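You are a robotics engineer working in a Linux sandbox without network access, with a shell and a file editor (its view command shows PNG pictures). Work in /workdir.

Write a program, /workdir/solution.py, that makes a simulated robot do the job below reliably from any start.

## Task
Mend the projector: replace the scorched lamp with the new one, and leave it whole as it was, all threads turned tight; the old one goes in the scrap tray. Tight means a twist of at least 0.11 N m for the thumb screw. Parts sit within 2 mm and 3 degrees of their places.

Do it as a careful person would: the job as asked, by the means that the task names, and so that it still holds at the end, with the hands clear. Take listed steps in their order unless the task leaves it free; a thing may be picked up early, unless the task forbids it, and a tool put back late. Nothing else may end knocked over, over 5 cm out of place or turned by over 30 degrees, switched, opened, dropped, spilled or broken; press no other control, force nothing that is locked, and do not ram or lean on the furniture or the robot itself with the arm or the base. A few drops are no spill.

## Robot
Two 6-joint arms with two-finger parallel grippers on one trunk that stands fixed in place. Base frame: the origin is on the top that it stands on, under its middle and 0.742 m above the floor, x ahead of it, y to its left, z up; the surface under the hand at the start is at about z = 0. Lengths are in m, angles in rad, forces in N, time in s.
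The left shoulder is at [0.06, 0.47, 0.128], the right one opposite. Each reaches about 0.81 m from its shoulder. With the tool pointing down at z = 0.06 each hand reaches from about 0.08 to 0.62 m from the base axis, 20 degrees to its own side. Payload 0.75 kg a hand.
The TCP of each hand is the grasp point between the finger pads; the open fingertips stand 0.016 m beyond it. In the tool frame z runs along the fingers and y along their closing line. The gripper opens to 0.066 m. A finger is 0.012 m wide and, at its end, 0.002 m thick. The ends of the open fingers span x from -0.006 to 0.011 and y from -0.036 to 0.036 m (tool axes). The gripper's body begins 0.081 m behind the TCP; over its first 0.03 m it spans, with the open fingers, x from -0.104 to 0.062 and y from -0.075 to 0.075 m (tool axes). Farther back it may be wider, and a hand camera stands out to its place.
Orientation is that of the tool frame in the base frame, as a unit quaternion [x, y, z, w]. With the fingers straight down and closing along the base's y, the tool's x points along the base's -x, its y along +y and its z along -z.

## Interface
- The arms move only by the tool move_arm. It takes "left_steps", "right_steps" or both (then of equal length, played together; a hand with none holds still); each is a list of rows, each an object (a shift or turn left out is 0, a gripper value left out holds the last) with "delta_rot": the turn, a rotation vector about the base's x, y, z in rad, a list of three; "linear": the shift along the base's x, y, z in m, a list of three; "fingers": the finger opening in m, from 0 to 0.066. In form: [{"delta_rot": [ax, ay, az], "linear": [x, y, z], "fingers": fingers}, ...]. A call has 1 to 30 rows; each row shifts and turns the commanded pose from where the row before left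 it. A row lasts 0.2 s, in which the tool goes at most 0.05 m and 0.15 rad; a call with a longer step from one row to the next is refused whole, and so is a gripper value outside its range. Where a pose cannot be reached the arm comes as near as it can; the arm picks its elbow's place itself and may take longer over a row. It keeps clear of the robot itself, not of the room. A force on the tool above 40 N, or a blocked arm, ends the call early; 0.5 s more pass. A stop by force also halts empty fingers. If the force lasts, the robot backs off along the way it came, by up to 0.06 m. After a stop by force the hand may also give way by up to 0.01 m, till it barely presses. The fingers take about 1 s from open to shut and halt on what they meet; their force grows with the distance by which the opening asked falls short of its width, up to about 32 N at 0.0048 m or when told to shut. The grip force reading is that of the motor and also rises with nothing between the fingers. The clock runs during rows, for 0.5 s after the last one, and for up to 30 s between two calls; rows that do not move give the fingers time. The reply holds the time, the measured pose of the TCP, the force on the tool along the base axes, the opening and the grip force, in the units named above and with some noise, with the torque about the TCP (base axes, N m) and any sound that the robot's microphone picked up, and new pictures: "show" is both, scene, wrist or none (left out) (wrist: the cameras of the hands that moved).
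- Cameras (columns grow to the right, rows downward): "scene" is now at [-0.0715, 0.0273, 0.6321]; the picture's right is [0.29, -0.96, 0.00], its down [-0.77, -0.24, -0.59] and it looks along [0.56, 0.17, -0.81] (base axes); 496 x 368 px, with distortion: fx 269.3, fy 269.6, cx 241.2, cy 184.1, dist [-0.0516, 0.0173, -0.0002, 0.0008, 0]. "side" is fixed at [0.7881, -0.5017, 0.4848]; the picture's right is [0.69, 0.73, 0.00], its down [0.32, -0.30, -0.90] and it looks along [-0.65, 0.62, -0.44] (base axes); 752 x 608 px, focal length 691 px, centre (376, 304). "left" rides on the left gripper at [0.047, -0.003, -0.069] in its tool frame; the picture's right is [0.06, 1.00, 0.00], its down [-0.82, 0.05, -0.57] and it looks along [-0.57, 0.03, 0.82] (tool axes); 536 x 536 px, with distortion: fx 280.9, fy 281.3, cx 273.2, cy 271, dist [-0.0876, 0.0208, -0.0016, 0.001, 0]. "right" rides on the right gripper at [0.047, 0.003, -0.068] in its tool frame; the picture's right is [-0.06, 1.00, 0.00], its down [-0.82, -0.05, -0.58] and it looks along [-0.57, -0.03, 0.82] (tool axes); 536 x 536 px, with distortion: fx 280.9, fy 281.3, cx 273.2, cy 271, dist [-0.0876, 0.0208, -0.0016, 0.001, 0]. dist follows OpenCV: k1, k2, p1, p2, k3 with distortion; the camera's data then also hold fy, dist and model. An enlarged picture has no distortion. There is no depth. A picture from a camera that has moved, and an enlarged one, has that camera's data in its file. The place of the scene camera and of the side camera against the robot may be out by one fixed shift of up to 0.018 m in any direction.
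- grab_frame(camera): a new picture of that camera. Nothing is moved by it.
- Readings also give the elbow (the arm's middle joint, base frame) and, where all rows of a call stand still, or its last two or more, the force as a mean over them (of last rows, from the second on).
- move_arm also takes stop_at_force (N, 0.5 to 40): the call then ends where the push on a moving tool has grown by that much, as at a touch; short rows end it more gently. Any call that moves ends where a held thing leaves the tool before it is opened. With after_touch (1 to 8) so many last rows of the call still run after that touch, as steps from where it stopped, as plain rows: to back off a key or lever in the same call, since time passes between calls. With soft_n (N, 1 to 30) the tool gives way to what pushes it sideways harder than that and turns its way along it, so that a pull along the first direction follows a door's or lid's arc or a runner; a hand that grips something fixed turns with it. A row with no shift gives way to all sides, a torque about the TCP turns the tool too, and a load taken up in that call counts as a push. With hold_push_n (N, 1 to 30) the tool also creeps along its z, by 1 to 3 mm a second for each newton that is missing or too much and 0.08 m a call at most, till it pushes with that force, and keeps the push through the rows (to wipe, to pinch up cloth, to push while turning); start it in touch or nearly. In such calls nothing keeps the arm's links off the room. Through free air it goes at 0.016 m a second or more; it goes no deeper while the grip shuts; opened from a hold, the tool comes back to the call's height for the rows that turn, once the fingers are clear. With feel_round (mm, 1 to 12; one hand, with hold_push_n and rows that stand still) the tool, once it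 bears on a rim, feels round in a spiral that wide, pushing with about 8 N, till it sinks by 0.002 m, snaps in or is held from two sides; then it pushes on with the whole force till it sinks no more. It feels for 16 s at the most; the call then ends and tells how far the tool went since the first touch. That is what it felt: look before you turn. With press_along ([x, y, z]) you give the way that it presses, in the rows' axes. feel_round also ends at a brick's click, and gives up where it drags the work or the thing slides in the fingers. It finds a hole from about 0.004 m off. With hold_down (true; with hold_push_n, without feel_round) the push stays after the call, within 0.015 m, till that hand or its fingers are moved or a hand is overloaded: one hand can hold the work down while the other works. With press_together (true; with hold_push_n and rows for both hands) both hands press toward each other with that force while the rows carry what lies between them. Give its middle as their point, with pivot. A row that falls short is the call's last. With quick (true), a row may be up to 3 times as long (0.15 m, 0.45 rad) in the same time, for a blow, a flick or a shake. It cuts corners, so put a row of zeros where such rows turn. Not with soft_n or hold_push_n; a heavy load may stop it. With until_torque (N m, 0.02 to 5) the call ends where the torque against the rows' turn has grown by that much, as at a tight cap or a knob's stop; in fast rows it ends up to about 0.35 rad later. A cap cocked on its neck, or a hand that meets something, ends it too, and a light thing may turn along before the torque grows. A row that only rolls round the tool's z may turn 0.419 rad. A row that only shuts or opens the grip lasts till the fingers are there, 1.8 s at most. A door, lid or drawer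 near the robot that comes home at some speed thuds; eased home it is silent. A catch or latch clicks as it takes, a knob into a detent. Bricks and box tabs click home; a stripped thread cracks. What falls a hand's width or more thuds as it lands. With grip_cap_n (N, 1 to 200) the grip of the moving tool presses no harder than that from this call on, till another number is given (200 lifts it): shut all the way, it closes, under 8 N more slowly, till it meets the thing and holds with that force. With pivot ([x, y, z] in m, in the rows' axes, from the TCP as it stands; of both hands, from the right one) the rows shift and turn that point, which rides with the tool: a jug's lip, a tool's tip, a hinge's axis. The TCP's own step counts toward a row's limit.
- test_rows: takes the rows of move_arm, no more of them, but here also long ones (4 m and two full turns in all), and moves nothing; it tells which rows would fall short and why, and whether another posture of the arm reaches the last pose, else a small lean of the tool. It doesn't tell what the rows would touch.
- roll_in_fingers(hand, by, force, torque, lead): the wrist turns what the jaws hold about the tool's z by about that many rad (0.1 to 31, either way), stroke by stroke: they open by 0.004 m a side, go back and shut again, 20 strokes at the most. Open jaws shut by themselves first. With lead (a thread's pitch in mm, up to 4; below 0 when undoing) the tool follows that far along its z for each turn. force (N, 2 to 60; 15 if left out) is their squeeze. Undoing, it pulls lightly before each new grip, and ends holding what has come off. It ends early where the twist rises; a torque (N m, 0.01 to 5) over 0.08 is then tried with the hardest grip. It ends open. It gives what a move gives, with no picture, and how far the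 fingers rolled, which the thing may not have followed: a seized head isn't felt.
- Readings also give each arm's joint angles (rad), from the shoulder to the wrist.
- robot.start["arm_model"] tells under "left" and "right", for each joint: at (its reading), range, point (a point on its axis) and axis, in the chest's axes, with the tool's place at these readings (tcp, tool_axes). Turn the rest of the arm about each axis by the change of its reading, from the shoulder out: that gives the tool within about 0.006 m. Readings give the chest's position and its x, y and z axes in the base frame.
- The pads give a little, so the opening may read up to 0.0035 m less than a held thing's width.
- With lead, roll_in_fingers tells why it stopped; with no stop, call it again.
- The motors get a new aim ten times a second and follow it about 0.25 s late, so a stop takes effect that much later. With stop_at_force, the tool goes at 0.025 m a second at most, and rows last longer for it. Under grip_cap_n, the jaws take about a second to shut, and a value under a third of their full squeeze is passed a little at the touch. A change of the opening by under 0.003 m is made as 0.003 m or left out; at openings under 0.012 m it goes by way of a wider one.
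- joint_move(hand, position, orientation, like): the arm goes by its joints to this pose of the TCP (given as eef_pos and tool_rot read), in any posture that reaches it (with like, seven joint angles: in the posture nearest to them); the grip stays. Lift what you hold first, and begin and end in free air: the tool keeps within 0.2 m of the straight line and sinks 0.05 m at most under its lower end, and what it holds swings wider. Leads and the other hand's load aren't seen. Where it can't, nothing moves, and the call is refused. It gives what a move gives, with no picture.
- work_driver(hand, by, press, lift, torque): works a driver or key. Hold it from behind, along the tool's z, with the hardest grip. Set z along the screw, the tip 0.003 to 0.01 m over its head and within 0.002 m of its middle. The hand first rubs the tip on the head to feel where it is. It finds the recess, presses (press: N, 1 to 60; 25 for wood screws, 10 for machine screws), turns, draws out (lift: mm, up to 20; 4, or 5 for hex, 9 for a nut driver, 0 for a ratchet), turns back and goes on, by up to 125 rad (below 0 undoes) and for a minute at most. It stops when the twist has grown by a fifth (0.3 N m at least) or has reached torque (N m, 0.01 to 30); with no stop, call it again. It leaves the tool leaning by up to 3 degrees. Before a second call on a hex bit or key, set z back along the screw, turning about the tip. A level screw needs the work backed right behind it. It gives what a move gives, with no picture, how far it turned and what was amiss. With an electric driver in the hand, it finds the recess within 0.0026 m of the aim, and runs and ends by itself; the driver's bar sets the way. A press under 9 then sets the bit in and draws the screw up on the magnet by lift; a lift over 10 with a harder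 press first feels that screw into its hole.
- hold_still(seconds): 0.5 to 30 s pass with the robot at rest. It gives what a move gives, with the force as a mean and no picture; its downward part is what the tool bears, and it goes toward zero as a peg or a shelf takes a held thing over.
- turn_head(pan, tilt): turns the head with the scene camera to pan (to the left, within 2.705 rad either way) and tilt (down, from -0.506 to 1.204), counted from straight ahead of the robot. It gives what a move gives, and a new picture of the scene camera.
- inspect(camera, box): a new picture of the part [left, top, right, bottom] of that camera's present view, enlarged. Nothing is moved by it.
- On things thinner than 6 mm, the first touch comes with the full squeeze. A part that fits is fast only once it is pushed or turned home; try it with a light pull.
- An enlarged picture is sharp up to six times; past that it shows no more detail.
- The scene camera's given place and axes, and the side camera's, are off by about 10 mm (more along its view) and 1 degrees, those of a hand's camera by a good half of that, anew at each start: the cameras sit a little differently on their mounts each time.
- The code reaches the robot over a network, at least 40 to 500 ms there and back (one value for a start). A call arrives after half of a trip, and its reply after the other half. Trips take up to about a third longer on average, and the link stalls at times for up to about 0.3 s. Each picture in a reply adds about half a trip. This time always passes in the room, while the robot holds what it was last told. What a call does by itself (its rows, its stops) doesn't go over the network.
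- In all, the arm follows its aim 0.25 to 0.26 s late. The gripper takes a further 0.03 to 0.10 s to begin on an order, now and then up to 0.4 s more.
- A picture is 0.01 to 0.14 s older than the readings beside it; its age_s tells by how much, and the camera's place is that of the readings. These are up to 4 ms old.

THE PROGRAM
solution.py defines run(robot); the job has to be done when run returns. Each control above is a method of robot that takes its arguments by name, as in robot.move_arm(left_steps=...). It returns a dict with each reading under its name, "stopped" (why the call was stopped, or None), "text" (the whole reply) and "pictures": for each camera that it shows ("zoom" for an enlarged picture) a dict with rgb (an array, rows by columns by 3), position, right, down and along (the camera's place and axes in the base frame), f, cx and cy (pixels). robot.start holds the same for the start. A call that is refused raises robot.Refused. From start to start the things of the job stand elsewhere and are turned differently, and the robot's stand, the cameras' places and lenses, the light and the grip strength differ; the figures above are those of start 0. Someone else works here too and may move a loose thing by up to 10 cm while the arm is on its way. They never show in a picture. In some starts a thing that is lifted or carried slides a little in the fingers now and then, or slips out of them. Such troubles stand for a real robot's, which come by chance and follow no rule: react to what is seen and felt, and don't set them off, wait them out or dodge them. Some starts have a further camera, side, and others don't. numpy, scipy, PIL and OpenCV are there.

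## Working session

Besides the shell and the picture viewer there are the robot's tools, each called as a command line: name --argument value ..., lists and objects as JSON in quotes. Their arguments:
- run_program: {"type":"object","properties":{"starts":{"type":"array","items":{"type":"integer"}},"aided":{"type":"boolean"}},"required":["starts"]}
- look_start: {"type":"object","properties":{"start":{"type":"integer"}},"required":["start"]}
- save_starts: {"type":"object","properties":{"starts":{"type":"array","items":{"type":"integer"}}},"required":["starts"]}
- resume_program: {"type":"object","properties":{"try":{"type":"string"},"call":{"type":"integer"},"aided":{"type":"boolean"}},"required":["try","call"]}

Start 0 reads:
t: 0.0
left_eef_pos: [0.3804, 0.3097, 0.2623]
left_tool_rot: [0.002, 1.0, 0.004, -0.005]
left_wrist_force: [0.2, -0.1, -0.6]
left_torque: [0.02, 0.0, -0.01]
left_grip_width: 0.066
left_grasp_force: 0.1
left_joint angles: [0.464, 0.01, 0.0, 1.445, -0.002, 1.7, 0.461]
left_elbow: [0.116, 0.4419, 0.4271]
right_eef_pos: [0.3433, -0.0834, 0.2606]
right_tool_rot: [-0.001, 1.0, -0.007, -0.005]
right_wrist_force: [0.0, 0.1, -0.6]
right_torque: [0.04, -0.02, 0.0]
right_grip_width: 0.066
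right_grasp_force: 0.1
right_joint angles: [0.939, 0.518, 0.0, 0.709, 0.0, 1.932, 0.935]
right_elbow: [0.1779, -0.3082, 0.3588]
chest position: [0.0, -0.0003, 0.1282]
chest axes: [[1.0, -0.0002, 0.0], [0.0002, 1.0, 0.0], [0.0, 0.0, 1.0]]
head pan, tilt: [0.3, 0.942]
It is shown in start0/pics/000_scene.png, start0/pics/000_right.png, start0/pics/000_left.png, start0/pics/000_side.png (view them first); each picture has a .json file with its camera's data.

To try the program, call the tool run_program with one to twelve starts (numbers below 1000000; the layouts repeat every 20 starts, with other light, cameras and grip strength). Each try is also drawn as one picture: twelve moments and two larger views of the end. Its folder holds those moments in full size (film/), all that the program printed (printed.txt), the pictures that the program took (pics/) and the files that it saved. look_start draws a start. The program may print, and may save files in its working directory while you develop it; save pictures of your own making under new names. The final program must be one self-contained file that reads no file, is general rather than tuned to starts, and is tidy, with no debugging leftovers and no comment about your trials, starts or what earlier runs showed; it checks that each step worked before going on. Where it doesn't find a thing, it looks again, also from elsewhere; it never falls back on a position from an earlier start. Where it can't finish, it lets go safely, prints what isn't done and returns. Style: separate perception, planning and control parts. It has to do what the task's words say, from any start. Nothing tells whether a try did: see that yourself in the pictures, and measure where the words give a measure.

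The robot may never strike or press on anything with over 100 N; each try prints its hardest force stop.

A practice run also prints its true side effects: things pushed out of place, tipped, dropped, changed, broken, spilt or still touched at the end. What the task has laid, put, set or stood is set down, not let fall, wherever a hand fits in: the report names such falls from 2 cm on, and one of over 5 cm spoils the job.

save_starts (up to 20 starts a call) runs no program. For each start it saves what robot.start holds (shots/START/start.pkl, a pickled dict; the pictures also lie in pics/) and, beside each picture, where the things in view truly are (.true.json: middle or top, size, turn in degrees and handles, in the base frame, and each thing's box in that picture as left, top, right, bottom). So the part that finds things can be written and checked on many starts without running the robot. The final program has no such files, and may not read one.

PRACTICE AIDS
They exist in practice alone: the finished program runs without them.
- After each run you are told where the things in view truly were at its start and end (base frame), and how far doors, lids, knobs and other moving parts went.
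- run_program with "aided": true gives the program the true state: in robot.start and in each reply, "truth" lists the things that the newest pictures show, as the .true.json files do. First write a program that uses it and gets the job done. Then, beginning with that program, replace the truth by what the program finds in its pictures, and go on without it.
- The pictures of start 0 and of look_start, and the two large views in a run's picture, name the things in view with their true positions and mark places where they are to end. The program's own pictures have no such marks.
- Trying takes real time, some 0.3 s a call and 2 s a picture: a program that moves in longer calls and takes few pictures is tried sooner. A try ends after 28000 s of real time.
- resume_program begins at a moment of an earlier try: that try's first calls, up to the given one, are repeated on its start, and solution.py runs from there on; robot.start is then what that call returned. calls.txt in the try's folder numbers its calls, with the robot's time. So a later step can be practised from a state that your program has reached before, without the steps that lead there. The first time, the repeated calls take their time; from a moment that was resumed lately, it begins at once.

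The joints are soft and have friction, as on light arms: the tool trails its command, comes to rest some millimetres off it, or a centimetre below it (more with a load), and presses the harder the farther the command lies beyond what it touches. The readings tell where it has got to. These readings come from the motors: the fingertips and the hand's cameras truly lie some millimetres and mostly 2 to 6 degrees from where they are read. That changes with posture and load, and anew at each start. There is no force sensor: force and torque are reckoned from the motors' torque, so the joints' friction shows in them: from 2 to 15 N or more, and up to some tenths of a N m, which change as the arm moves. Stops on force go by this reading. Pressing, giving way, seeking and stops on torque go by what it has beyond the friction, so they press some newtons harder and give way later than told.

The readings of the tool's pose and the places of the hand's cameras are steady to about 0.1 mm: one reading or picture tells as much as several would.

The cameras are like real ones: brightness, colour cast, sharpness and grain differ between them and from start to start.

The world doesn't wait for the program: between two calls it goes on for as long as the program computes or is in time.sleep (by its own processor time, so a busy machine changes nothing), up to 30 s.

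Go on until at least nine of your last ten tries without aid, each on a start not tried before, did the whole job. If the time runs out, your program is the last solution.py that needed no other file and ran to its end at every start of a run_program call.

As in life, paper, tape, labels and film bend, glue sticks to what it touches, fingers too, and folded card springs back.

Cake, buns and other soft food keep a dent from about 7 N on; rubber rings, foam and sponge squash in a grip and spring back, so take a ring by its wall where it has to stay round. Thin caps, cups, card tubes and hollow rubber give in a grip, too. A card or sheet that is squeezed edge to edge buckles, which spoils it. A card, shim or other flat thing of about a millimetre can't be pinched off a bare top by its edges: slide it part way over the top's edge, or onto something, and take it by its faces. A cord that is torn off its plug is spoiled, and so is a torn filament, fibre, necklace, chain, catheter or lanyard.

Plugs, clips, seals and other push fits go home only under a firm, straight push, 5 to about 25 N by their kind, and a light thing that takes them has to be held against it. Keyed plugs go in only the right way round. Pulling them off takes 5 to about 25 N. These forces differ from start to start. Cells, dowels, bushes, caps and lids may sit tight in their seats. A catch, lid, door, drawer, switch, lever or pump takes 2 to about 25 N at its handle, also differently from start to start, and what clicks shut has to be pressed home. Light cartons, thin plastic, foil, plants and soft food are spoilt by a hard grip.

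```bash
cd /workdir; ls -laR . | head -50; nproc; free -g; python3 -V; pip list 2>/dev/null
```

```text
.:
total 16
drwxr-xr-x  4 agent agent 4096 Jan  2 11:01 .
drwxr-xr-x 22 root  root  4096 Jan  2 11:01 ..
drwxr-xr-x  2 agent agent 4096 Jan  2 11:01 pics
drwxr-xr-x  3 agent agent 4096 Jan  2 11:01 start0

./pics:
total 8
drwxr-xr-x 2 agent agent 4096 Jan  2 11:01 .
drwxr-xr-x 4 agent agent 4096 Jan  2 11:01 ..

./start0:
total 12
drwxr-xr-x 3 agent agent 4096 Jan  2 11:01 .
drwxr-xr-x 4 agent agent 4096 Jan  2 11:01 ..
drwxr-xr-x 2 agent agent 4096 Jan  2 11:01 pics

./start0/pics:
total 1648
drwxr-xr-x 2 agent agent   4096 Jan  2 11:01 .
drwxr-xr-x 3 agent agent   4096 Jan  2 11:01 ..
-rw-r--r-- 1 agent agent    276 Jan  1  1970 000_left.json
-rw-r--r-- 1 agent agent 356011 Jan  1  1970 000_left.png
-rw-r--r-- 1 agent agent    278 Jan  1  1970 000_right.json
-rw-r--r-- 1 agent agent 386739 Jan  1  1970 000_right.png
-rw-r--r-- 1 agent agent    277 Jan  1  1970 000_scene.json
-rw-r--r-- 1 agent agent 272267 Jan  1  1970 000_scene.png
-rw-r--r-- 1 agent agent    198 Jan  1  1970 000_side.json
-rw-r--r-- 1 agent agent 641249 Jan  1  1970 000_side.png
2
               total        used        free      shared  buff/cache   available
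Mem:               3           0           3           0           0           3
Swap:              0           0           0
Python 3.13.15
```

View /workdir/start0/pics/000_scene.png

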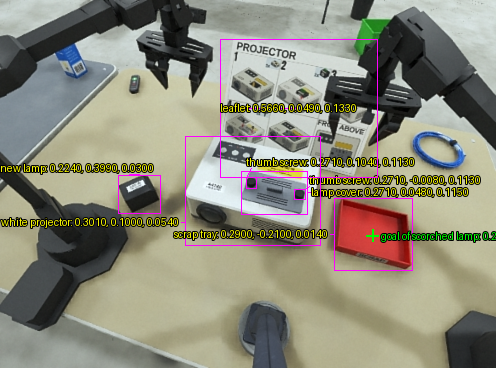

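View /workdir/start0/pics/000_side.png

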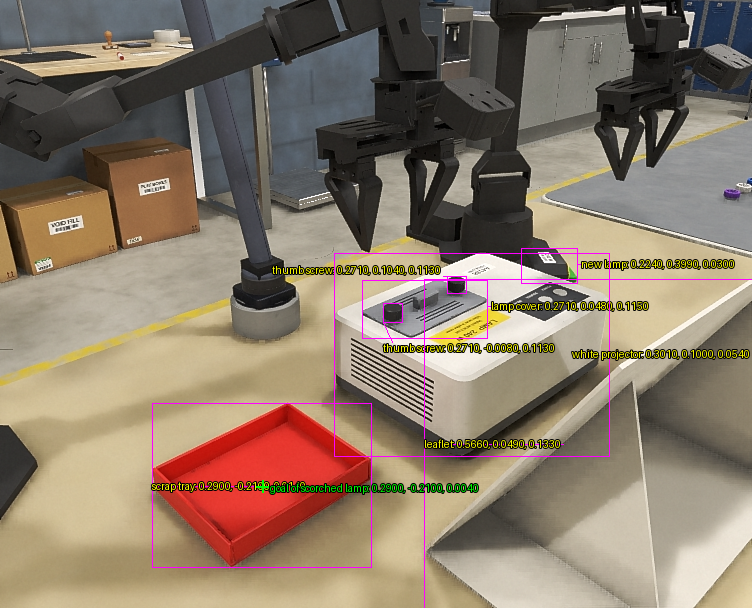

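View /workdir/start0/pics/000_left.png

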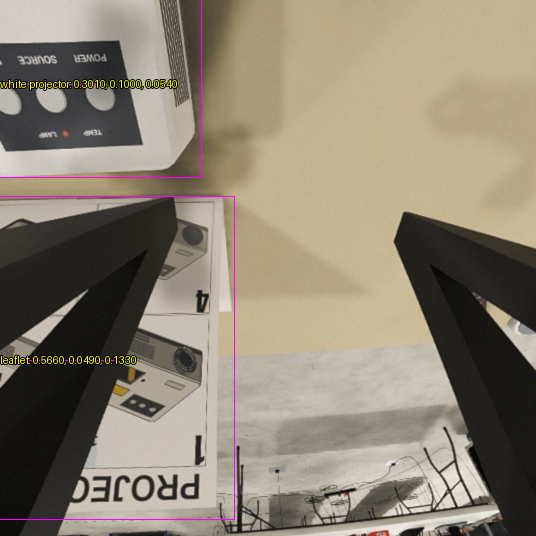

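View /workdir/start0/pics/000_right.png

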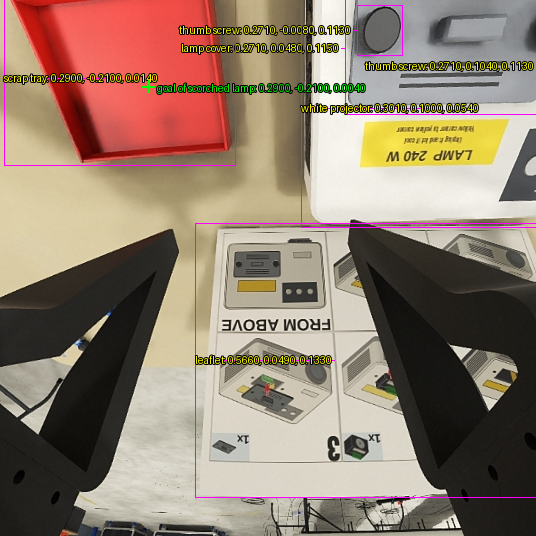

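save_starts --starts '[0,1,2,3,4,5,6,7,8,9,10,11,12,13,14,15,16,17,18,19]'

```text
shots/0: start.pkl, pics/000_scene.true.json, pics/000_right.true.json, pics/000_left.true.json, pics/000_side.true.json
shots/1: start.pkl, pics/000_scene.true.json, pics/000_right.true.json, pics/000_left.true.json, pics/000_side.true.json
shots/2: start.pkl, pics/000_scene.true.json, pics/000_right.true.json, pics/000_left.true.json, pics/000_side.true.json
shots/3: start.pkl, pics/000_scene.true.json, pics/000_right.true.json, pics/000_left.true.json, pics/000_side.true.json
shots/4: start.pkl, pics/000_scene.true.json, pics/000_right.true.json, pics/000_left.true.json, pics/000_side.true.json
shots/5: start.pkl, pics/000_scene.true.json, pics/000_right.true.json, pics/000_left.true.json, pics/000_side.true.json
shots/6: start.pkl, pics/000_scene.true.json, pics/000_right.true.json, pics/000_left.true.json, pics/000_side.true.json
shots/7: start.pkl, pics/000_scene.true.json, pics/000_right.true.json, pics/000_left.true.json, pics/000_side.true.json
shots/8: start.pkl, pics/000_scene.true.json, pics/000_right.true.json, pics/000_left.true.json, pics/000_side.true.json
shots/9: start.pkl, pics/000_scene.true.json, pics/000_right.true.json, pics/000_left.true.json, pics/000_side.true.json
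shots/10: start.pkl, pics/000_scene.true.json, pics/000_right.true.json, pics/000_left.true.json, pics/000_side.true.json
shots/11: start.pkl, pics/000_scene.true.json, pics/000_right.true.json, pics/000_left.true.json, pics/000_side.true.json
shots/12: start.pkl, pics/000_scene.true.json, pics/000_right.true.json, pics/000_left.true.json, pics/000_side.true.json
shots/13: start.pkl, pics/000_scene.true.json, pics/000_right.true.json, pics/000_left.true.json, pics/000_side.true.json
shots/14: start.pkl, pics/000_scene.true.json, pics/000_right.true.json, pics/000_left.true.json, pics/000_side.true.json
shots/15: start.pkl, pics/000_scene.true.json, pics/000_right.true.json, pics/000_left.true.json, pics/000_side.true.json
shots/16: start.pkl, pics/000_scene.true.json, pics/000_right.true.json, pics/000_left.true.json, pics/000_side.true.json
shots/17: start.pkl, pics/000_scene.true.json, pics/000_right.true.json, pics/000_left.true.json, pics/000_side.true.json
shots/18: start.pkl, pics/000_scene.true.json, pics/000_right.true.json, pics/000_left.true.json, pics/000_side.true.json
shots/19: start.pkl, pics/000_scene.true.json, pics/000_right.true.json, pics/000_left.true.json, pics/000_side.true.json
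```

```bash
cd /workdir; cat start0/pics/*.json; python3 -c "
import numpy, scipy, cv2, PIL
print(numpy.__version__, scipy.__version__, cv2.__version__, PIL.__version__)"; python3 -c "import matplotlib"; python3 -c "import torch";python3 -c "import sklearn"; which gcc g++ cc
```

```text
{"position": [0.3339, 0.3068, 0.3303], "right": [-0.0565, 0.9984, 0.0076], "down": [0.8235, 0.0423, 0.5658], "along": [0.5646, 0.0381, -0.8245], "f": 280.9, "cx": 273.2, "cy": 271.0, "fy": 281.3, "dist": [-0.0876, 0.0208, -0.0016, 0.001, 0], "model": "radial", "age_s": 0.048}{"position": [0.2977, -0.079, 0.3307], "right": [0.0573, 0.9983, -0.0148], "down": [0.8225, -0.0388, 0.5675], "along": [0.5659, -0.0447, -0.8232], "f": 280.9, "cx": 273.2, "cy": 271.0, "fy": 281.3, "dist": [-0.0876, 0.0208, -0.0016, 0.001, 0], "model": "radial", "age_s": 0.054}{"position": [-0.0715, 0.0273, 0.6321], "right": [0.2948, -0.9556, 0.0], "down": [-0.7732, -0.2385, -0.5876], "along": [0.5615, 0.1732, -0.8092], "f": 269.3, "cx": 241.2, "cy": 184.1, "fy": 269.6, "dist": [-0.0516, 0.0173, -0.0002, 0.0008, 0], "model": "radial", "age_s": 0.03}{"position": [0.7881, -0.5017, 0.4848], "right": [0.6871, 0.7266, 0.0], "down": [0.3181, -0.3008, -0.8991], "along": [-0.6532, 0.6178, -0.4378], "f": 690.6, "cx": 376.0, "cy": 304.0, "age_s": 0.035}2.3.5 1.16.1 4.12.0 12.3.0Traceback (most recent call last):
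  File "<string>", line 1, in <module>
    import matplotlib
ModuleNotFoundError: No module named 'matplotlib'
Traceback (most recent call last):
  File "<string>", line 1, in <module>
    import torch
ModuleNotFoundError: No module named 'torch'
Traceback (most recent call last):
  File "<string>", line 1, in <module>
    import sklearn
ModuleNotFoundError: No module named 'sklearn'
which: no gcc in (/usr/local/sbin:/usr/local/bin:/usr/sbin:/usr/bin:/sbin:/bin)
which: no g++ in (/usr/local/sbin:/usr/local/bin:/usr/sbin:/usr/bin:/sbin:/bin)
which: no cc in (/usr/local/sbin:/usr/local/bin:/usr/sbin:/usr/bin:/sbin:/bin)
```

```bash
cd /workdir; ls -R shots/0 shots/1; cat shots/0/pics/000_scene.true.json; echo; python3 -c "
import pickle
d=pickle.load(open('shots/0/start.pkl','rb'))
for k,v in d.items():
    if k=='pictures':
        for c,p in v.items(): print(c,{a:(b if a!='rgb' else b.shape) for a,b in p.items()})
    else: print(k,':',v)
"
```

```text
shots/0:
pics
start.pkl

shots/0/pics:
000_left.json
000_left.png
000_left.true.json
000_right.json
000_right.png
000_right.true.json
000_scene.json
000_scene.png
000_scene.true.json
000_side.json
000_side.png
000_side.true.json

shots/1:
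pics
start.pkl

shots/1/pics:
000_left.json
000_left.png
000_left.true.json
000_right.json
000_right.png
000_right.true.json
000_scene.json
000_scene.png
000_scene.true.json
000_side.json
000_side.png
000_side.true.json
{"time_s": 0.0, "things": [{"name": "lamp cover", "centre": [0.271, 0.048, 0.115], "size": [0.138, 0.084, 0.023], "yaw": -90.0, "tilt": 0, "foot_top_z": [0.104, 0.127], "box": [241, 171, 307, 214]}, {"name": "new lamp", "centre": [0.224, 0.399, 0.03], "size": [0.078, 0.06, 0.077], "yaw": 139.0, "tilt": 90, "foot_top_z": [0.0, 0.06], "box": [118, 175, 160, 213]}, {"name": "thumb screw", "centre": [0.271, 0.104, 0.113], "size": [0.021, 0.021, 0.031], "yaw": -90.0, "tilt": 0, "foot_top_z": [0.097, 0.128], "box": [246, 177, 256, 188]}, {"name": "thumb screw", "centre": [0.271, -0.008, 0.113], "size": [0.021, 0.021, 0.031], "yaw": -90.0, "tilt": 0, "foot_top_z": [0.097, 0.128], "box": [294, 189, 305, 199]}, {"name": "scrap tray", "top": [0.29, -0.21, 0.004], "size": [0.16, 0.13], "yaw": -90.0}, {"name": "white projector", "centre": [0.301, 0.1, 0.054], "size": [0.29, 0.219, 0.108], "yaw": -90.0, "tilt": 0, "foot_top_z": [0.0, 0.108], "box": [185, 136, 320, 245]}, {"name": "scrap tray", "centre": [0.29, -0.21, 0.014], "size": [0.17, 0.14, 0.028], "yaw": -90.0, "tilt": 0, "foot_top_z": [0.0, 0.028], "box": [334, 198, 412, 270]}, {"name": "leaflet", "centre": [0.566, 0.049, 0.133], "size": [0.42, 0.193, 0.265], "yaw": -92.0, "tilt": 0, "foot_top_z": [0.0, 0.265], "box": [220, 39, 377, 177]}]}
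stopped : None
text : t: 0.0
left_eef_pos: [0.3804, 0.3097, 0.2623]
left_tool_rot: [0.002, 1.0, 0.004, -0.005]
left_wrist_force: [0.2, -0.1, -0.6]
left_torque: [0.02, 0.0, -0.01]
left_grip_width: 0.066
left_grasp_force: 0.1
left_joint angles: [0.464, 0.01, 0.0, 1.445, -0.002, 1.7, 0.461]
left_elbow: [0.116, 0.4419, 0.4271]
right_eef_pos: [0.3433, -0.0834, 0.2606]
right_tool_rot: [-0.001, 1.0, -0.007, -0.005]
right_wrist_force: [0.0, 0.1, -0.6]
right_torque: [0.04, -0.02, 0.0]
right_grip_width: 0.066
right_grasp_force: 0.1
right_joint angles: [0.939, 0.518, 0.0, 0.709, 0.0, 1.932, 0.935]
right_elbow: [0.1779, -0.3082, 0.3588]
chest position: [0.0, -0.0003, 0.1282]
chest axes: [[1.0, -0.0002, 0.0], [0.0002, 1.0, 0.0], [0.0, 0.0, 1.0]]
head pan, tilt: [0.3, 0.942]
t : 0.0
left_eef_pos : [0.3804, 0.3097, 0.2623]
left_tool_rot : [0.002, 1.0, 0.004, -0.005]
left_wrist_force : [0.2, -0.1, -0.6]
left_torque : [0.02, 0.0, -0.01]
left_grip_width : 0.066
left_grasp_force : 0.1
left_joint angles : [0.464, 0.01, 0.0, 1.445, -0.002, 1.7, 0.461]
left_elbow : [0.116, 0.4419, 0.4271]
right_eef_pos : [0.3433, -0.0834, 0.2606]
right_tool_rot : [-0.001, 1.0, -0.007, -0.005]
right_wrist_force : [0.0, 0.1, -0.6]
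right_torque : [0.04, -0.02, 0.0]
right_grip_width : 0.066
right_grasp_force : 0.1
right_joint angles : [0.939, 0.518, 0.0, 0.709, 0.0, 1.932, 0.935]
right_elbow : [0.1779, -0.3082, 0.3588]
chest position : [0.0, -0.0003, 0.1282]
chest axes : [[1.0, -0.0002, 0.0], [0.0002, 1.0, 0.0], [0.0, 0.0, 1.0]]
head pan, tilt : [0.3, 0.942]
scene {'position': array([-0.0715,  0.0273,  0.6321]), 'right': array([ 0.2948, -0.9556,  0.    ]), 'down': array([-0.7732, -0.2385, -0.5876]), 'along': array([ 0.5615,  0.1732, -0.8092]), 'f': 269.3, 'cx': 241.2, 'cy': 184.1, 'fy': 269.6, 'dist': array([-0.0516,  0.0173, -0.0002,  0.0008,  0.    ]), 'model': 'radial', 'age_s': 0.03, 'rgb': (368, 496, 3)}
right {'position': array([ 0.2977, -0.079 ,  0.3307]), 'right': array([ 0.0573,  0.9983, -0.0148]), 'down': array([ 0.8225, -0.0388,  0.5675]), 'along': array([ 0.5659, -0.0447, -0.8232]), 'f': 280.9, 'cx': 273.2, 'cy': 271.0, 'fy': 281.3, 'dist': array([-0.0876,  0.0208, -0.0016,  0.001 ,  0.    ]), 'model': 'radial', 'age_s': 0.054, 'rgb': (536, 536, 3)}
left {'position': array([0.3339, 0.3068, 0.3303]), 'right': array([-0.0565,  0.9984,  0.0076]), 'down': array([0.8235, 0.0423, 0.5658]), 'along': array([ 0.5646,  0.0381, -0.8245]), 'f': 280.9, 'cx': 273.2, 'cy': 271.0, 'fy': 281.3, 'dist': array([-0.0876,  0.0208, -0.0016,  0.001 ,  0.    ]), 'model': 'radial', 'age_s': 0.048, 'rgb': (536, 536, 3)}
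side {'position': array([ 0.7881, -0.5017,  0.4848]), 'right': array([0.6871, 0.7266, 0.    ]), 'down': array([ 0.3181, -0.3008, -0.8991]), 'along': array([-0.6532,  0.6178, -0.4378]), 'f': 690.6, 'cx': 376.0, 'cy': 304.0, 'age_s': 0.035, 'rgb': (608, 752, 3)}
arm_model : {'left': {'at': [0.46461, 0.011, 0.00017, 1.44443, -0.0014, 1.70047, 0.46059], 'range': [[-3.05433, 3.05433], [-1.81514, 1.22173], [0.0, 0.0], [0.03491, 3.10669], [-3.05433, 3.05433], [-1.8326, 2.19911], [-3.05433, 3.05433]], 'point': [[0.06, 0.47, -0.048], [0.06, 0.47, 0.0], [0.06, 0.47, 0.0], [0.1162, 0.4418, 0.2994], [0.2938, 0.3528, 0.3224], [0.3826, 0.3083, 0.3339], [0.3813, 0.3091, 0.2292]], 'axis': [[0.0, 0.0, -1.0], [0.4481, 0.894, 0.0], [0.0, 0.0, 0.0], [0.4481, 0.894, 0.0], [-0.888, 0.4452, -0.1152], [0.448, 0.894, 0.0013], [0.0121, -0.0075, 0.9999]], 'slides': [False, False, False, False, False, False, False], 'tcp': [0.3802, 0.3098, 0.1342], 'tool_axes': [[-0.9999, 0.0031, 0.0113], [0.0032, 1.0, 0.0075], [-0.0113, 0.0075, -0.9999]]}, 'right': {'at': [0.93846, 0.51889, 0.0, 0.70773, 0.00035, 1.93225, 0.93532], 'range': [[-3.05433, 3.05433], [-1.81514, 1.22173], [0.0, 0.0], [0.03491, 3.10669], [-3.05433, 3.05433], [-1.8326, 2.19911], [-3.05433, 3.05433]], 'point': [[0.06, -0.47, -0.048], [0.06, -0.47, 0.0], [0.06, -0.47, 0.0], [0.1785, -0.3083, 0.231], [0.2898, -0.1564, 0.2985], [0.3454, -0.0805, 0.3323], [0.3443, -0.0819, 0.2276]], 'axis': [[0.0, 0.0, 1.0], [-0.8067, 0.591, 0.0], [0.0, 0.0, 0.0], [-0.8067, 0.591, 0.0], [0.5564, 0.7593, 0.3375], [-0.8067, 0.5909, 0.0004], [-0.0105, -0.0136, -0.9999]], 'slides': [False, False, False, False, False, False, False], 'tcp': [0.3434, -0.0832, 0.1326], 'tool_axes': [[-1.0, -0.0025, 0.0097], [-0.0026, 0.9999, -0.0136], [-0.0097, -0.0136, -0.9999]]}}
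```

```bash
cd /workdir; python3 -c "
import json,glob
for s in range(20):
    seen={}
    print('---',s)
    for f in sorted(glob.glob(f'shots/{s}/pics/*.true.json')):
        d=json.load(open(f))
        if s==0 and 'left' in f: print(type(d))
        L=d if isinstance(d,list) else d.get('things',d)
        for t in L:
            k=json.dumps({a:b for a,b in t.items() if a!='box'})
            seen[k]=1
    for k in sorted(seen): print(k)
"
```

```text
--- 0
<class 'dict'>
{"name": "lamp cover", "centre": [0.271, 0.048, 0.115], "size": [0.138, 0.084, 0.023], "yaw": -90.0, "tilt": 0, "foot_top_z": [0.104, 0.127]}
{"name": "leaflet", "centre": [0.566, 0.049, 0.133], "size": [0.42, 0.193, 0.265], "yaw": -92.0, "tilt": 0, "foot_top_z": [0.0, 0.265]}
{"name": "new lamp", "centre": [0.224, 0.399, 0.03], "size": [0.078, 0.06, 0.077], "yaw": 139.0, "tilt": 90, "foot_top_z": [0.0, 0.06]}
{"name": "scrap tray", "centre": [0.29, -0.21, 0.014], "size": [0.17, 0.14, 0.028], "yaw": -90.0, "tilt": 0, "foot_top_z": [0.0, 0.028]}
{"name": "scrap tray", "top": [0.29, -0.21, 0.004], "size": [0.16, 0.13], "yaw": -90.0}
{"name": "thumb screw", "centre": [0.271, -0.008, 0.113], "size": [0.021, 0.021, 0.031], "yaw": -90.0, "tilt": 0, "foot_top_z": [0.097, 0.128]}
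{"name": "thumb screw", "centre": [0.271, 0.104, 0.113], "size": [0.021, 0.021, 0.031], "yaw": -90.0, "tilt": 0, "foot_top_z": [0.097, 0.128]}
{"name": "white projector", "centre": [0.301, 0.1, 0.054], "size": [0.29, 0.219, 0.108], "yaw": -90.0, "tilt": 0, "foot_top_z": [0.0, 0.108]}
--- 1
{"name": "lamp cover", "centre": [0.171, -0.002, 0.115], "size": [0.138, 0.084, 0.023], "yaw": -90.0, "tilt": 0, "foot_top_z": [0.104, 0.127]}
{"name": "leaflet", "centre": [0.512, 0.131, 0.133], "size": [0.42, 0.193, 0.265], "yaw": -94.0, "tilt": 0, "foot_top_z": [0.0, 0.265]}
{"name": "new lamp", "centre": [0.2, 0.376, 0.03], "size": [0.078, 0.06, 0.077], "yaw": -75.0, "tilt": 90, "foot_top_z": [0.0, 0.06]}
{"name": "scrap tray", "centre": [0.19, -0.26, 0.014], "size": [0.17, 0.14, 0.028], "yaw": -90.0, "tilt": 0, "foot_top_z": [0.0, 0.028]}
{"name": "scrap tray", "top": [0.19, -0.26, 0.004], "size": [0.16, 0.13], "yaw": -90.0}
{"name": "thumb screw", "centre": [0.171, -0.058, 0.113], "size": [0.021, 0.021, 0.031], "yaw": -90.0, "tilt": 0, "foot_top_z": [0.097, 0.128]}
{"name": "thumb screw", "centre": [0.171, 0.054, 0.113], "size": [0.021, 0.021, 0.031], "yaw": -90.0, "tilt": 0, "foot_top_z": [0.097, 0.128]}
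{"name": "white projector", "centre": [0.2, 0.05, 0.054], "size": [0.29, 0.219, 0.108], "yaw": -90.0, "tilt": 0, "foot_top_z": [0.0, 0.108]}
--- 2
{"name": "lamp cover", "centre": [0.221, 0.048, 0.115], "size": [0.138, 0.084, 0.023], "yaw": -90.0, "tilt": 0, "foot_top_z": [0.104, 0.127]}
{"name": "leaflet", "centre": [0.558, 0.119, 0.133], "size": [0.42, 0.193, 0.265], "yaw": -79.0, "tilt": 0, "foot_top_z": [0.0, 0.265]}
{"name": "new lamp", "centre": [0.289, 0.446, 0.03], "size": [0.078, 0.06, 0.077], "yaw": 122.0, "tilt": 90, "foot_top_z": [0.0, 0.06]}
{"name": "scrap tray", "centre": [0.24, -0.21, 0.014], "size": [0.17, 0.14, 0.028], "yaw": -90.0, "tilt": 0, "foot_top_z": [0.0, 0.028]}
{"name": "scrap tray", "top": [0.24, -0.21, 0.004], "size": [0.16, 0.13], "yaw": -90.0}
{"name": "thumb screw", "centre": [0.221, -0.008, 0.113], "size": [0.021, 0.021, 0.031], "yaw": -90.0, "tilt": 0, "foot_top_z": [0.097, 0.128]}
{"name": "thumb screw", "centre": [0.221, 0.104, 0.113], "size": [0.021, 0.021, 0.031], "yaw": -90.0, "tilt": 0, "foot_top_z": [0.097, 0.128]}
{"name": "white projector", "centre": [0.251, 0.1, 0.054], "size": [0.29, 0.219, 0.108], "yaw": -90.0, "tilt": 0, "foot_top_z": [0.0, 0.108]}
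--- 3
{"name": "lamp cover", "centre": [0.221, -0.002, 0.115], "size": [0.138, 0.084, 0.023], "yaw": -90.0, "tilt": 0, "foot_top_z": [0.104, 0.127]}
{"name": "leaflet", "centre": [0.513, 0.073, 0.133], "size": [0.42, 0.193, 0.265], "yaw": -93.0, "tilt": 0, "foot_top_z": [0.0, 0.265]}
{"name": "new lamp", "centre": [0.271, 0.329, 0.03], "size": [0.078, 0.06, 0.077], "yaw": 171.0, "tilt": 90, "foot_top_z": [0.0, 0.06]}
{"name": "scrap tray", "centre": [0.24, -0.26, 0.014], "size": [0.17, 0.14, 0.028], "yaw": -90.0, "tilt": 0, "foot_top_z": [0.0, 0.028]}
{"name": "scrap tray", "top": [0.24, -0.26, 0.004], "size": [0.16, 0.13], "yaw": -90.0}
{"name": "thumb screw", "centre": [0.221, -0.058, 0.113], "size": [0.021, 0.021, 0.031], "yaw": -90.0, "tilt": 0, "foot_top_z": [0.097, 0.128]}
{"name": "thumb screw", "centre": [0.221, 0.054, 0.113], "size": [0.021, 0.021, 0.031], "yaw": -90.0, "tilt": 0, "foot_top_z": [0.097, 0.128]}
{"name": "white projector", "centre": [0.251, 0.05, 0.054], "size": [0.29, 0.219, 0.108], "yaw": -90.0, "tilt": 0, "foot_top_z": [0.0, 0.108]}
--- 4
{"name": "lamp cover", "centre": [0.271, -0.052, 0.115], "size": [0.138, 0.084, 0.023], "yaw": -90.0, "tilt": 0, "foot_top_z": [0.104, 0.127]}
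{"name": "leaflet", "centre": [0.551, 0.055, 0.133], "size": [0.42, 0.193, 0.265], "yaw": -96.0, "tilt": 0, "foot_top_z": [0.0, 0.265]}
{"name": "new lamp", "centre": [0.211, 0.266, 0.03], "size": [0.078, 0.06, 0.077], "yaw": 37.0, "tilt": 90, "foot_top_z": [0.0, 0.06]}
{"name": "scrap tray", "centre": [0.29, -0.31, 0.014], "size": [0.17, 0.14, 0.028], "yaw": -90.0, "tilt": 0, "foot_top_z": [0.0, 0.028]}
{"name": "scrap tray", "top": [0.29, -0.31, 0.004], "size": [0.16, 0.13], "yaw": -90.0}
{"name": "thumb screw", "centre": [0.271, -0.108, 0.113], "size": [0.021, 0.021, 0.031], "yaw": -90.0, "tilt": 0, "foot_top_z": [0.097, 0.128]}
{"name": "thumb screw", "centre": [0.271, 0.004, 0.113], "size": [0.021, 0.021, 0.031], "yaw": -90.0, "tilt": 0, "foot_top_z": [0.097, 0.128]}
{"name": "white projector", "centre": [0.3, 0.0, 0.054], "size": [0.29, 0.219, 0.108], "yaw": -90.0, "tilt": 0, "foot_top_z": [0.0, 0.108]}
--- 5
{"name": "lamp cover", "centre": [0.221, -0.052, 0.115], "size": [0.138, 0.084, 0.023], "yaw": -90.0, "tilt": 0, "foot_top_z": [0.104, 0.127]}
{"name": "leaflet", "centre": [0.543, -0.054, 0.133], "size": [0.42, 0.193, 0.265], "yaw": -93.0, "tilt": 0, "foot_top_z": [0.0, 0.265]}
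{"name": "new lamp", "centre": [0.351, 0.255, 0.03], "size": [0.078, 0.06, 0.077], "yaw": 22.0, "tilt": 90, "foot_top_z": [0.0, 0.06]}
{"name": "scrap tray", "centre": [0.24, -0.31, 0.014], "size": [0.17, 0.14, 0.028], "yaw": -90.0, "tilt": 0, "foot_top_z": [0.0, 0.028]}
{"name": "scrap tray", "top": [0.24, -0.31, 0.004], "size": [0.16, 0.13], "yaw": -90.0}
{"name": "thumb screw", "centre": [0.221, -0.108, 0.113], "size": [0.021, 0.021, 0.031], "yaw": -90.0, "tilt": 0, "foot_top_z": [0.097, 0.128]}
{"name": "thumb screw", "centre": [0.221, 0.004, 0.113], "size": [0.021, 0.021, 0.031], "yaw": -90.0, "tilt": 0, "foot_top_z": [0.097, 0.128]}
{"name": "white projector", "centre": [0.25, 0.0, 0.054], "size": [0.29, 0.219, 0.108], "yaw": -90.0, "tilt": 0, "foot_top_z": [0.0, 0.108]}
--- 6
{"name": "lamp cover", "centre": [0.221, -0.002, 0.115], "size": [0.138, 0.084, 0.023], "yaw": -90.0, "tilt": 0, "foot_top_z": [0.104, 0.127]}
{"name": "leaflet", "centre": [0.545, 0.046, 0.133], "size": [0.42, 0.193, 0.265], "yaw": -74.0, "tilt": 0, "foot_top_z": [0.0, 0.265]}
{"name": "new lamp", "centre": [0.338, 0.341, 0.03], "size": [0.078, 0.06, 0.077], "yaw": -2.0, "tilt": 90, "foot_top_z": [0.0, 0.06]}
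{"name": "scrap tray", "centre": [0.24, -0.26, 0.014], "size": [0.17, 0.14, 0.028], "yaw": -90.0, "tilt": 0, "foot_top_z": [0.0, 0.028]}
{"name": "scrap tray", "top": [0.24, -0.26, 0.004], "size": [0.16, 0.13], "yaw": -90.0}
{"name": "thumb screw", "centre": [0.221, -0.058, 0.113], "size": [0.021, 0.021, 0.031], "yaw": -90.0, "tilt": 0, "foot_top_z": [0.097, 0.128]}
{"name": "thumb screw", "centre": [0.221, 0.054, 0.113], "size": [0.021, 0.021, 0.031], "yaw": -90.0, "tilt": 0, "foot_top_z": [0.097, 0.128]}
{"name": "white projector", "centre": [0.251, 0.05, 0.054], "size": [0.29, 0.219, 0.108], "yaw": -90.0, "tilt": 0, "foot_top_z": [0.0, 0.108]}
--- 7
{"name": "lamp cover", "centre": [0.271, 0.048, 0.115], "size": [0.138, 0.084, 0.023], "yaw": -90.0, "tilt": 0, "foot_top_z": [0.104, 0.127]}
{"name": "leaflet", "centre": [0.583, -0.039, 0.133], "size": [0.42, 0.193, 0.265], "yaw": -81.0, "tilt": 0, "foot_top_z": [0.0, 0.265]}
{"name": "new lamp", "centre": [0.325, 0.35, 0.03], "size": [0.078, 0.06, 0.077], "yaw": -116.0, "tilt": 90, "foot_top_z": [0.0, 0.06]}
{"name": "scrap tray", "centre": [0.29, -0.21, 0.014], "size": [0.17, 0.14, 0.028], "yaw": -90.0, "tilt": 0, "foot_top_z": [0.0, 0.028]}
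{"name": "scrap tray", "top": [0.29, -0.21, 0.004], "size": [0.16, 0.13], "yaw": -90.0}
{"name": "thumb screw", "centre": [0.271, -0.008, 0.113], "size": [0.021, 0.021, 0.031], "yaw": -90.0, "tilt": 0, "foot_top_z": [0.097, 0.128]}
{"name": "thumb screw", "centre": [0.271, 0.104, 0.113], "size": [0.021, 0.021, 0.031], "yaw": -90.0, "tilt": 0, "foot_top_z": [0.097, 0.128]}
{"name": "white projector", "centre": [0.301, 0.1, 0.054], "size": [0.29, 0.219, 0.108], "yaw": -90.0, "tilt": 0, "foot_top_z": [0.0, 0.108]}
--- 8
{"name": "lamp cover", "centre": [0.271, 0.098, 0.115], "size": [0.138, 0.084, 0.023], "yaw": -90.0, "tilt": 0, "foot_top_z": [0.104, 0.127]}
{"name": "leaflet", "centre": [0.588, 0.161, 0.133], "size": [0.42, 0.193, 0.265], "yaw": -71.0, "tilt": 0, "foot_top_z": [0.0, 0.265]}
{"name": "new lamp", "centre": [0.231, 0.494, 0.03], "size": [0.078, 0.06, 0.077], "yaw": 162.0, "tilt": 90, "foot_top_z": [0.0, 0.06]}
{"name": "scrap tray", "centre": [0.29, -0.16, 0.014], "size": [0.17, 0.14, 0.028], "yaw": -90.0, "tilt": 0, "foot_top_z": [0.0, 0.028]}
{"name": "scrap tray", "top": [0.29, -0.16, 0.004], "size": [0.16, 0.13], "yaw": -90.0}
{"name": "thumb screw", "centre": [0.271, 0.042, 0.113], "size": [0.021, 0.021, 0.031], "yaw": -90.0, "tilt": 0, "foot_top_z": [0.097, 0.128]}
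{"name": "thumb screw", "centre": [0.271, 0.154, 0.113], "size": [0.021, 0.021, 0.031], "yaw": -90.0, "tilt": 0, "foot_top_z": [0.097, 0.128]}
{"name": "white projector", "centre": [0.3, 0.15, 0.054], "size": [0.29, 0.219, 0.108], "yaw": -90.0, "tilt": 0, "foot_top_z": [0.0, 0.108]}
--- 9
{"name": "lamp cover", "centre": [0.271, -0.002, 0.115], "size": [0.138, 0.084, 0.023], "yaw": -90.0, "tilt": 0, "foot_top_z": [0.104, 0.127]}
{"name": "leaflet", "centre": [0.599, 0.037, 0.133], "size": [0.42, 0.193, 0.265], "yaw": -101.0, "tilt": 0, "foot_top_z": [0.0, 0.265]}
{"name": "new lamp", "centre": [0.366, 0.276, 0.03], "size": [0.078, 0.06, 0.077], "yaw": -154.0, "tilt": 90, "foot_top_z": [0.0, 0.06]}
{"name": "scrap tray", "centre": [0.29, -0.26, 0.014], "size": [0.17, 0.14, 0.028], "yaw": -90.0, "tilt": 0, "foot_top_z": [0.0, 0.028]}
{"name": "scrap tray", "top": [0.29, -0.26, 0.004], "size": [0.16, 0.13], "yaw": -90.0}
{"name": "thumb screw", "centre": [0.271, -0.058, 0.113], "size": [0.021, 0.021, 0.031], "yaw": -90.0, "tilt": 0, "foot_top_z": [0.097, 0.128]}
{"name": "thumb screw", "centre": [0.271, 0.054, 0.113], "size": [0.021, 0.021, 0.031], "yaw": -90.0, "tilt": 0, "foot_top_z": [0.097, 0.128]}
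{"name": "white projector", "centre": [0.301, 0.05, 0.054], "size": [0.29, 0.219, 0.108], "yaw": -90.0, "tilt": 0, "foot_top_z": [0.0, 0.108]}
--- 10
{"name": "lamp cover", "centre": [0.271, -0.052, 0.115], "size": [0.138, 0.084, 0.023], "yaw": -90.0, "tilt": 0, "foot_top_z": [0.104, 0.127]}
{"name": "leaflet", "centre": [0.611, 0.11, 0.133], "size": [0.42, 0.193, 0.265], "yaw": -86.0, "tilt": 0, "foot_top_z": [0.0, 0.265]}
{"name": "new lamp", "centre": [0.158, 0.276, 0.03], "size": [0.078, 0.06, 0.077], "yaw": -52.0, "tilt": 90, "foot_top_z": [0.0, 0.06]}
{"name": "scrap tray", "centre": [0.29, -0.31, 0.014], "size": [0.17, 0.14, 0.028], "yaw": -90.0, "tilt": 0, "foot_top_z": [0.0, 0.028]}
{"name": "scrap tray", "top": [0.29, -0.31, 0.004], "size": [0.16, 0.13], "yaw": -90.0}
{"name": "thumb screw", "centre": [0.271, -0.108, 0.113], "size": [0.021, 0.021, 0.031], "yaw": -90.0, "tilt": 0, "foot_top_z": [0.097, 0.128]}
{"name": "thumb screw", "centre": [0.271, 0.004, 0.113], "size": [0.021, 0.021, 0.031], "yaw": -90.0, "tilt": 0, "foot_top_z": [0.097, 0.128]}
{"name": "white projector", "centre": [0.3, 0.0, 0.054], "size": [0.29, 0.219, 0.108], "yaw": -90.0, "tilt": 0, "foot_top_z": [0.0, 0.108]}
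--- 11
{"name": "lamp cover", "centre": [0.221, -0.002, 0.115], "size": [0.138, 0.084, 0.023], "yaw": -90.0, "tilt": 0, "foot_top_z": [0.104, 0.127]}
{"name": "leaflet", "centre": [0.585, 0.054, 0.133], "size": [0.42, 0.193, 0.265], "yaw": -75.0, "tilt": 0, "foot_top_z": [0.0, 0.265]}
{"name": "new lamp", "centre": [0.167, 0.278, 0.03], "size": [0.078, 0.06, 0.077], "yaw": 90.0, "tilt": 90, "foot_top_z": [0.0, 0.06]}
{"name": "scrap tray", "centre": [0.24, -0.26, 0.014], "size": [0.17, 0.14, 0.028], "yaw": -90.0, "tilt": 0, "foot_top_z": [0.0, 0.028]}
{"name": "scrap tray", "top": [0.24, -0.26, 0.004], "size": [0.16, 0.13], "yaw": -90.0}
{"name": "thumb screw", "centre": [0.221, -0.058, 0.113], "size": [0.021, 0.021, 0.031], "yaw": -90.0, "tilt": 0, "foot_top_z": [0.097, 0.128]}
{"name": "thumb screw", "centre": [0.221, 0.054, 0.113], "size": [0.021, 0.021, 0.031], "yaw": -90.0, "tilt": 0, "foot_top_z": [0.097, 0.128]}
{"name": "white projector", "centre": [0.25, 0.05, 0.054], "size": [0.29, 0.219, 0.108], "yaw": -90.0, "tilt": 0, "foot_top_z": [0.0, 0.108]}
--- 12
{"name": "lamp cover", "centre": [0.271, 0.048, 0.115], "size": [0.138, 0.084, 0.023], "yaw": -90.0, "tilt": 0, "foot_top_z": [0.104, 0.127]}
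{"name": "leaflet", "centre": [0.654, 0.058, 0.133], "size": [0.42, 0.193, 0.265], "yaw": -85.0, "tilt": 0, "foot_top_z": [0.0, 0.265]}
{"name": "new lamp", "centre": [0.22, 0.362, 0.03], "size": [0.078, 0.06, 0.077], "yaw": 70.0, "tilt": 90, "foot_top_z": [0.0, 0.06]}
{"name": "scrap tray", "centre": [0.29, -0.21, 0.014], "size": [0.17, 0.14, 0.028], "yaw": -90.0, "tilt": 0, "foot_top_z": [0.0, 0.028]}
{"name": "scrap tray", "top": [0.29, -0.21, 0.004], "size": [0.16, 0.13], "yaw": -90.0}
{"name": "thumb screw", "centre": [0.271, -0.008, 0.113], "size": [0.021, 0.021, 0.031], "yaw": -90.0, "tilt": 0, "foot_top_z": [0.097, 0.128]}
{"name": "thumb screw", "centre": [0.271, 0.104, 0.113], "size": [0.021, 0.021, 0.031], "yaw": -90.0, "tilt": 0, "foot_top_z": [0.097, 0.128]}
{"name": "white projector", "centre": [0.3, 0.1, 0.054], "size": [0.29, 0.219, 0.108], "yaw": -90.0, "tilt": 0, "foot_top_z": [0.0, 0.108]}
--- 13
{"name": "lamp cover", "centre": [0.221, -0.052, 0.115], "size": [0.138, 0.084, 0.023], "yaw": -90.0, "tilt": 0, "foot_top_z": [0.104, 0.127]}
{"name": "leaflet", "centre": [0.559, 0.127, 0.133], "size": [0.42, 0.193, 0.265], "yaw": -77.0, "tilt": 0, "foot_top_z": [0.0, 0.265]}
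{"name": "new lamp", "centre": [0.08, 0.242, 0.03], "size": [0.078, 0.06, 0.077], "yaw": -12.0, "tilt": 90, "foot_top_z": [0.0, 0.06]}
{"name": "scrap tray", "centre": [0.24, -0.31, 0.014], "size": [0.17, 0.14, 0.028], "yaw": -90.0, "tilt": 0, "foot_top_z": [0.0, 0.028]}
{"name": "scrap tray", "top": [0.24, -0.31, 0.004], "size": [0.16, 0.13], "yaw": -90.0}
{"name": "thumb screw", "centre": [0.221, -0.108, 0.113], "size": [0.021, 0.021, 0.031], "yaw": -90.0, "tilt": 0, "foot_top_z": [0.097, 0.128]}
{"name": "thumb screw", "centre": [0.221, 0.004, 0.113], "size": [0.021, 0.021, 0.031], "yaw": -90.0, "tilt": 0, "foot_top_z": [0.097, 0.128]}
{"name": "white projector", "centre": [0.25, 0.0, 0.054], "size": [0.29, 0.219, 0.108], "yaw": -90.0, "tilt": 0, "foot_top_z": [0.0, 0.108]}
--- 14
{"name": "lamp cover", "centre": [0.271, -0.002, 0.115], "size": [0.138, 0.084, 0.023], "yaw": -90.0, "tilt": 0, "foot_top_z": [0.104, 0.127]}
{"name": "leaflet", "centre": [0.612, 0.078, 0.133], "size": [0.42, 0.193, 0.265], "yaw": -104.0, "tilt": 0, "foot_top_z": [0.0, 0.265]}
{"name": "new lamp", "centre": [0.249, 0.395, 0.03], "size": [0.078, 0.06, 0.077], "yaw": 32.0, "tilt": 90, "foot_top_z": [0.0, 0.06]}
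{"name": "scrap tray", "centre": [0.29, -0.26, 0.014], "size": [0.17, 0.14, 0.028], "yaw": -90.0, "tilt": 0, "foot_top_z": [0.0, 0.028]}
{"name": "scrap tray", "top": [0.29, -0.26, 0.004], "size": [0.16, 0.13], "yaw": -90.0}
{"name": "thumb screw", "centre": [0.271, -0.058, 0.113], "size": [0.021, 0.021, 0.031], "yaw": -90.0, "tilt": 0, "foot_top_z": [0.097, 0.128]}
{"name": "thumb screw", "centre": [0.271, 0.054, 0.113], "size": [0.021, 0.021, 0.031], "yaw": -90.0, "tilt": 0, "foot_top_z": [0.097, 0.128]}
{"name": "white projector", "centre": [0.301, 0.05, 0.054], "size": [0.29, 0.219, 0.108], "yaw": -90.0, "tilt": 0, "foot_top_z": [0.0, 0.108]}
--- 15
{"name": "lamp cover", "centre": [0.221, 0.048, 0.115], "size": [0.138, 0.084, 0.023], "yaw": -90.0, "tilt": 0, "foot_top_z": [0.104, 0.127]}
{"name": "leaflet", "centre": [0.579, 0.23, 0.133], "size": [0.42, 0.193, 0.265], "yaw": -88.0, "tilt": 0, "foot_top_z": [0.0, 0.265]}
{"name": "new lamp", "centre": [0.241, 0.336, 0.03], "size": [0.078, 0.06, 0.077], "yaw": -115.0, "tilt": 90, "foot_top_z": [0.0, 0.06]}
{"name": "scrap tray", "centre": [0.24, -0.21, 0.014], "size": [0.17, 0.14, 0.028], "yaw": -90.0, "tilt": 0, "foot_top_z": [0.0, 0.028]}
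{"name": "scrap tray", "top": [0.24, -0.21, 0.004], "size": [0.16, 0.13], "yaw": -90.0}
{"name": "thumb screw", "centre": [0.221, -0.008, 0.113], "size": [0.021, 0.021, 0.031], "yaw": -90.0, "tilt": 0, "foot_top_z": [0.097, 0.128]}
{"name": "thumb screw", "centre": [0.221, 0.104, 0.113], "size": [0.021, 0.021, 0.031], "yaw": -90.0, "tilt": 0, "foot_top_z": [0.097, 0.128]}
{"name": "white projector", "centre": [0.251, 0.1, 0.054], "size": [0.29, 0.219, 0.108], "yaw": -90.0, "tilt": 0, "foot_top_z": [0.0, 0.108]}
--- 16
{"name": "lamp cover", "centre": [0.171, -0.002, 0.115], "size": [0.138, 0.084, 0.023], "yaw": -90.0, "tilt": 0, "foot_top_z": [0.104, 0.127]}
{"name": "leaflet", "centre": [0.506, -0.065, 0.133], "size": [0.42, 0.193, 0.265], "yaw": -81.0, "tilt": 0, "foot_top_z": [0.0, 0.265]}
{"name": "new lamp", "centre": [0.238, 0.329, 0.03], "size": [0.078, 0.06, 0.077], "yaw": 46.0, "tilt": 90, "foot_top_z": [0.0, 0.06]}
{"name": "scrap tray", "centre": [0.19, -0.26, 0.014], "size": [0.17, 0.14, 0.028], "yaw": -90.0, "tilt": 0, "foot_top_z": [0.0, 0.028]}
{"name": "scrap tray", "top": [0.19, -0.26, 0.004], "size": [0.16, 0.13], "yaw": -90.0}
{"name": "thumb screw", "centre": [0.171, -0.058, 0.113], "size": [0.021, 0.021, 0.031], "yaw": -90.0, "tilt": 0, "foot_top_z": [0.097, 0.128]}
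{"name": "thumb screw", "centre": [0.171, 0.054, 0.113], "size": [0.021, 0.021, 0.031], "yaw": -90.0, "tilt": 0, "foot_top_z": [0.097, 0.128]}
{"name": "white projector", "centre": [0.201, 0.05, 0.054], "size": [0.29, 0.219, 0.108], "yaw": -90.0, "tilt": 0, "foot_top_z": [0.0, 0.108]}
--- 17
{"name": "lamp cover", "centre": [0.221, -0.002, 0.115], "size": [0.138, 0.084, 0.023], "yaw": -90.0, "tilt": 0, "foot_top_z": [0.104, 0.127]}
{"name": "leaflet", "centre": [0.513, 0.046, 0.133], "size": [0.42, 0.193, 0.265], "yaw": -91.0, "tilt": 0, "foot_top_z": [0.0, 0.265]}
{"name": "new lamp", "centre": [0.302, 0.304, 0.03], "size": [0.078, 0.06, 0.077], "yaw": 26.0, "tilt": 90, "foot_top_z": [0.0, 0.06]}
{"name": "scrap tray", "centre": [0.24, -0.26, 0.014], "size": [0.17, 0.14, 0.028], "yaw": -90.0, "tilt": 0, "foot_top_z": [0.0, 0.028]}
{"name": "scrap tray", "top": [0.24, -0.26, 0.004], "size": [0.16, 0.13], "yaw": -90.0}
{"name": "thumb screw", "centre": [0.221, -0.058, 0.113], "size": [0.021, 0.021, 0.031], "yaw": -90.0, "tilt": 0, "foot_top_z": [0.097, 0.128]}
{"name": "thumb screw", "centre": [0.221, 0.054, 0.113], "size": [0.021, 0.021, 0.031], "yaw": -90.0, "tilt": 0, "foot_top_z": [0.097, 0.128]}
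{"name": "white projector", "centre": [0.251, 0.05, 0.054], "size": [0.29, 0.219, 0.108], "yaw": -90.0, "tilt": 0, "foot_top_z": [0.0, 0.108]}
--- 18
{"name": "lamp cover", "centre": [0.171, 0.048, 0.115], "size": [0.138, 0.084, 0.023], "yaw": -90.0, "tilt": 0, "foot_top_z": [0.104, 0.127]}
{"name": "leaflet", "centre": [0.498, 0.157, 0.133], "size": [0.42, 0.193, 0.265], "yaw": -102.0, "tilt": 0, "foot_top_z": [0.0, 0.265]}
{"name": "new lamp", "centre": [-0.017, 0.273, 0.03], "size": [0.078, 0.06, 0.077], "yaw": -76.0, "tilt": 90, "foot_top_z": [0.0, 0.06]}
{"name": "scrap tray", "centre": [0.19, -0.21, 0.014], "size": [0.17, 0.14, 0.028], "yaw": -90.0, "tilt": 0, "foot_top_z": [0.0, 0.028]}
{"name": "scrap tray", "top": [0.19, -0.21, 0.004], "size": [0.16, 0.13], "yaw": -90.0}
{"name": "thumb screw", "centre": [0.171, -0.008, 0.113], "size": [0.021, 0.021, 0.031], "yaw": -90.0, "tilt": 0, "foot_top_z": [0.097, 0.128]}
{"name": "thumb screw", "centre": [0.171, 0.104, 0.113], "size": [0.021, 0.021, 0.031], "yaw": -90.0, "tilt": 0, "foot_top_z": [0.097, 0.128]}
{"name": "white projector", "centre": [0.2, 0.1, 0.054], "size": [0.29, 0.219, 0.108], "yaw": -90.0, "tilt": 0, "foot_top_z": [0.0, 0.108]}
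--- 19
{"name": "lamp cover", "centre": [0.271, -0.052, 0.115], "size": [0.138, 0.084, 0.023], "yaw": -90.0, "tilt": 0, "foot_top_z": [0.104, 0.127]}
{"name": "leaflet", "centre": [0.604, -0.129, 0.133], "size": [0.42, 0.193, 0.265], "yaw": -75.0, "tilt": 0, "foot_top_z": [0.0, 0.265]}
{"name": "new lamp", "centre": [0.082, 0.208, 0.03], "size": [0.078, 0.06, 0.077], "yaw": -18.0, "tilt": 90, "foot_top_z": [0.0, 0.06]}
{"name": "scrap tray", "centre": [0.29, -0.31, 0.014], "size": [0.17, 0.14, 0.028], "yaw": -90.0, "tilt": 0, "foot_top_z": [0.0, 0.028]}
{"name": "scrap tray", "top": [0.29, -0.31, 0.004], "size": [0.16, 0.13], "yaw": -90.0}
{"name": "thumb screw", "centre": [0.271, -0.108, 0.113], "size": [0.021, 0.021, 0.031], "yaw": -90.0, "tilt": 0, "foot_top_z": [0.097, 0.128]}
{"name": "thumb screw", "centre": [0.271, 0.004, 0.113], "size": [0.021, 0.021, 0.031], "yaw": -90.0, "tilt": 0, "foot_top_z": [0.097, 0.128]}
{"name": "white projector", "centre": [0.3, 0.0, 0.054], "size": [0.29, 0.219, 0.108], "yaw": -90.0, "tilt": 0, "foot_top_z": [0.0, 0.108]}
```

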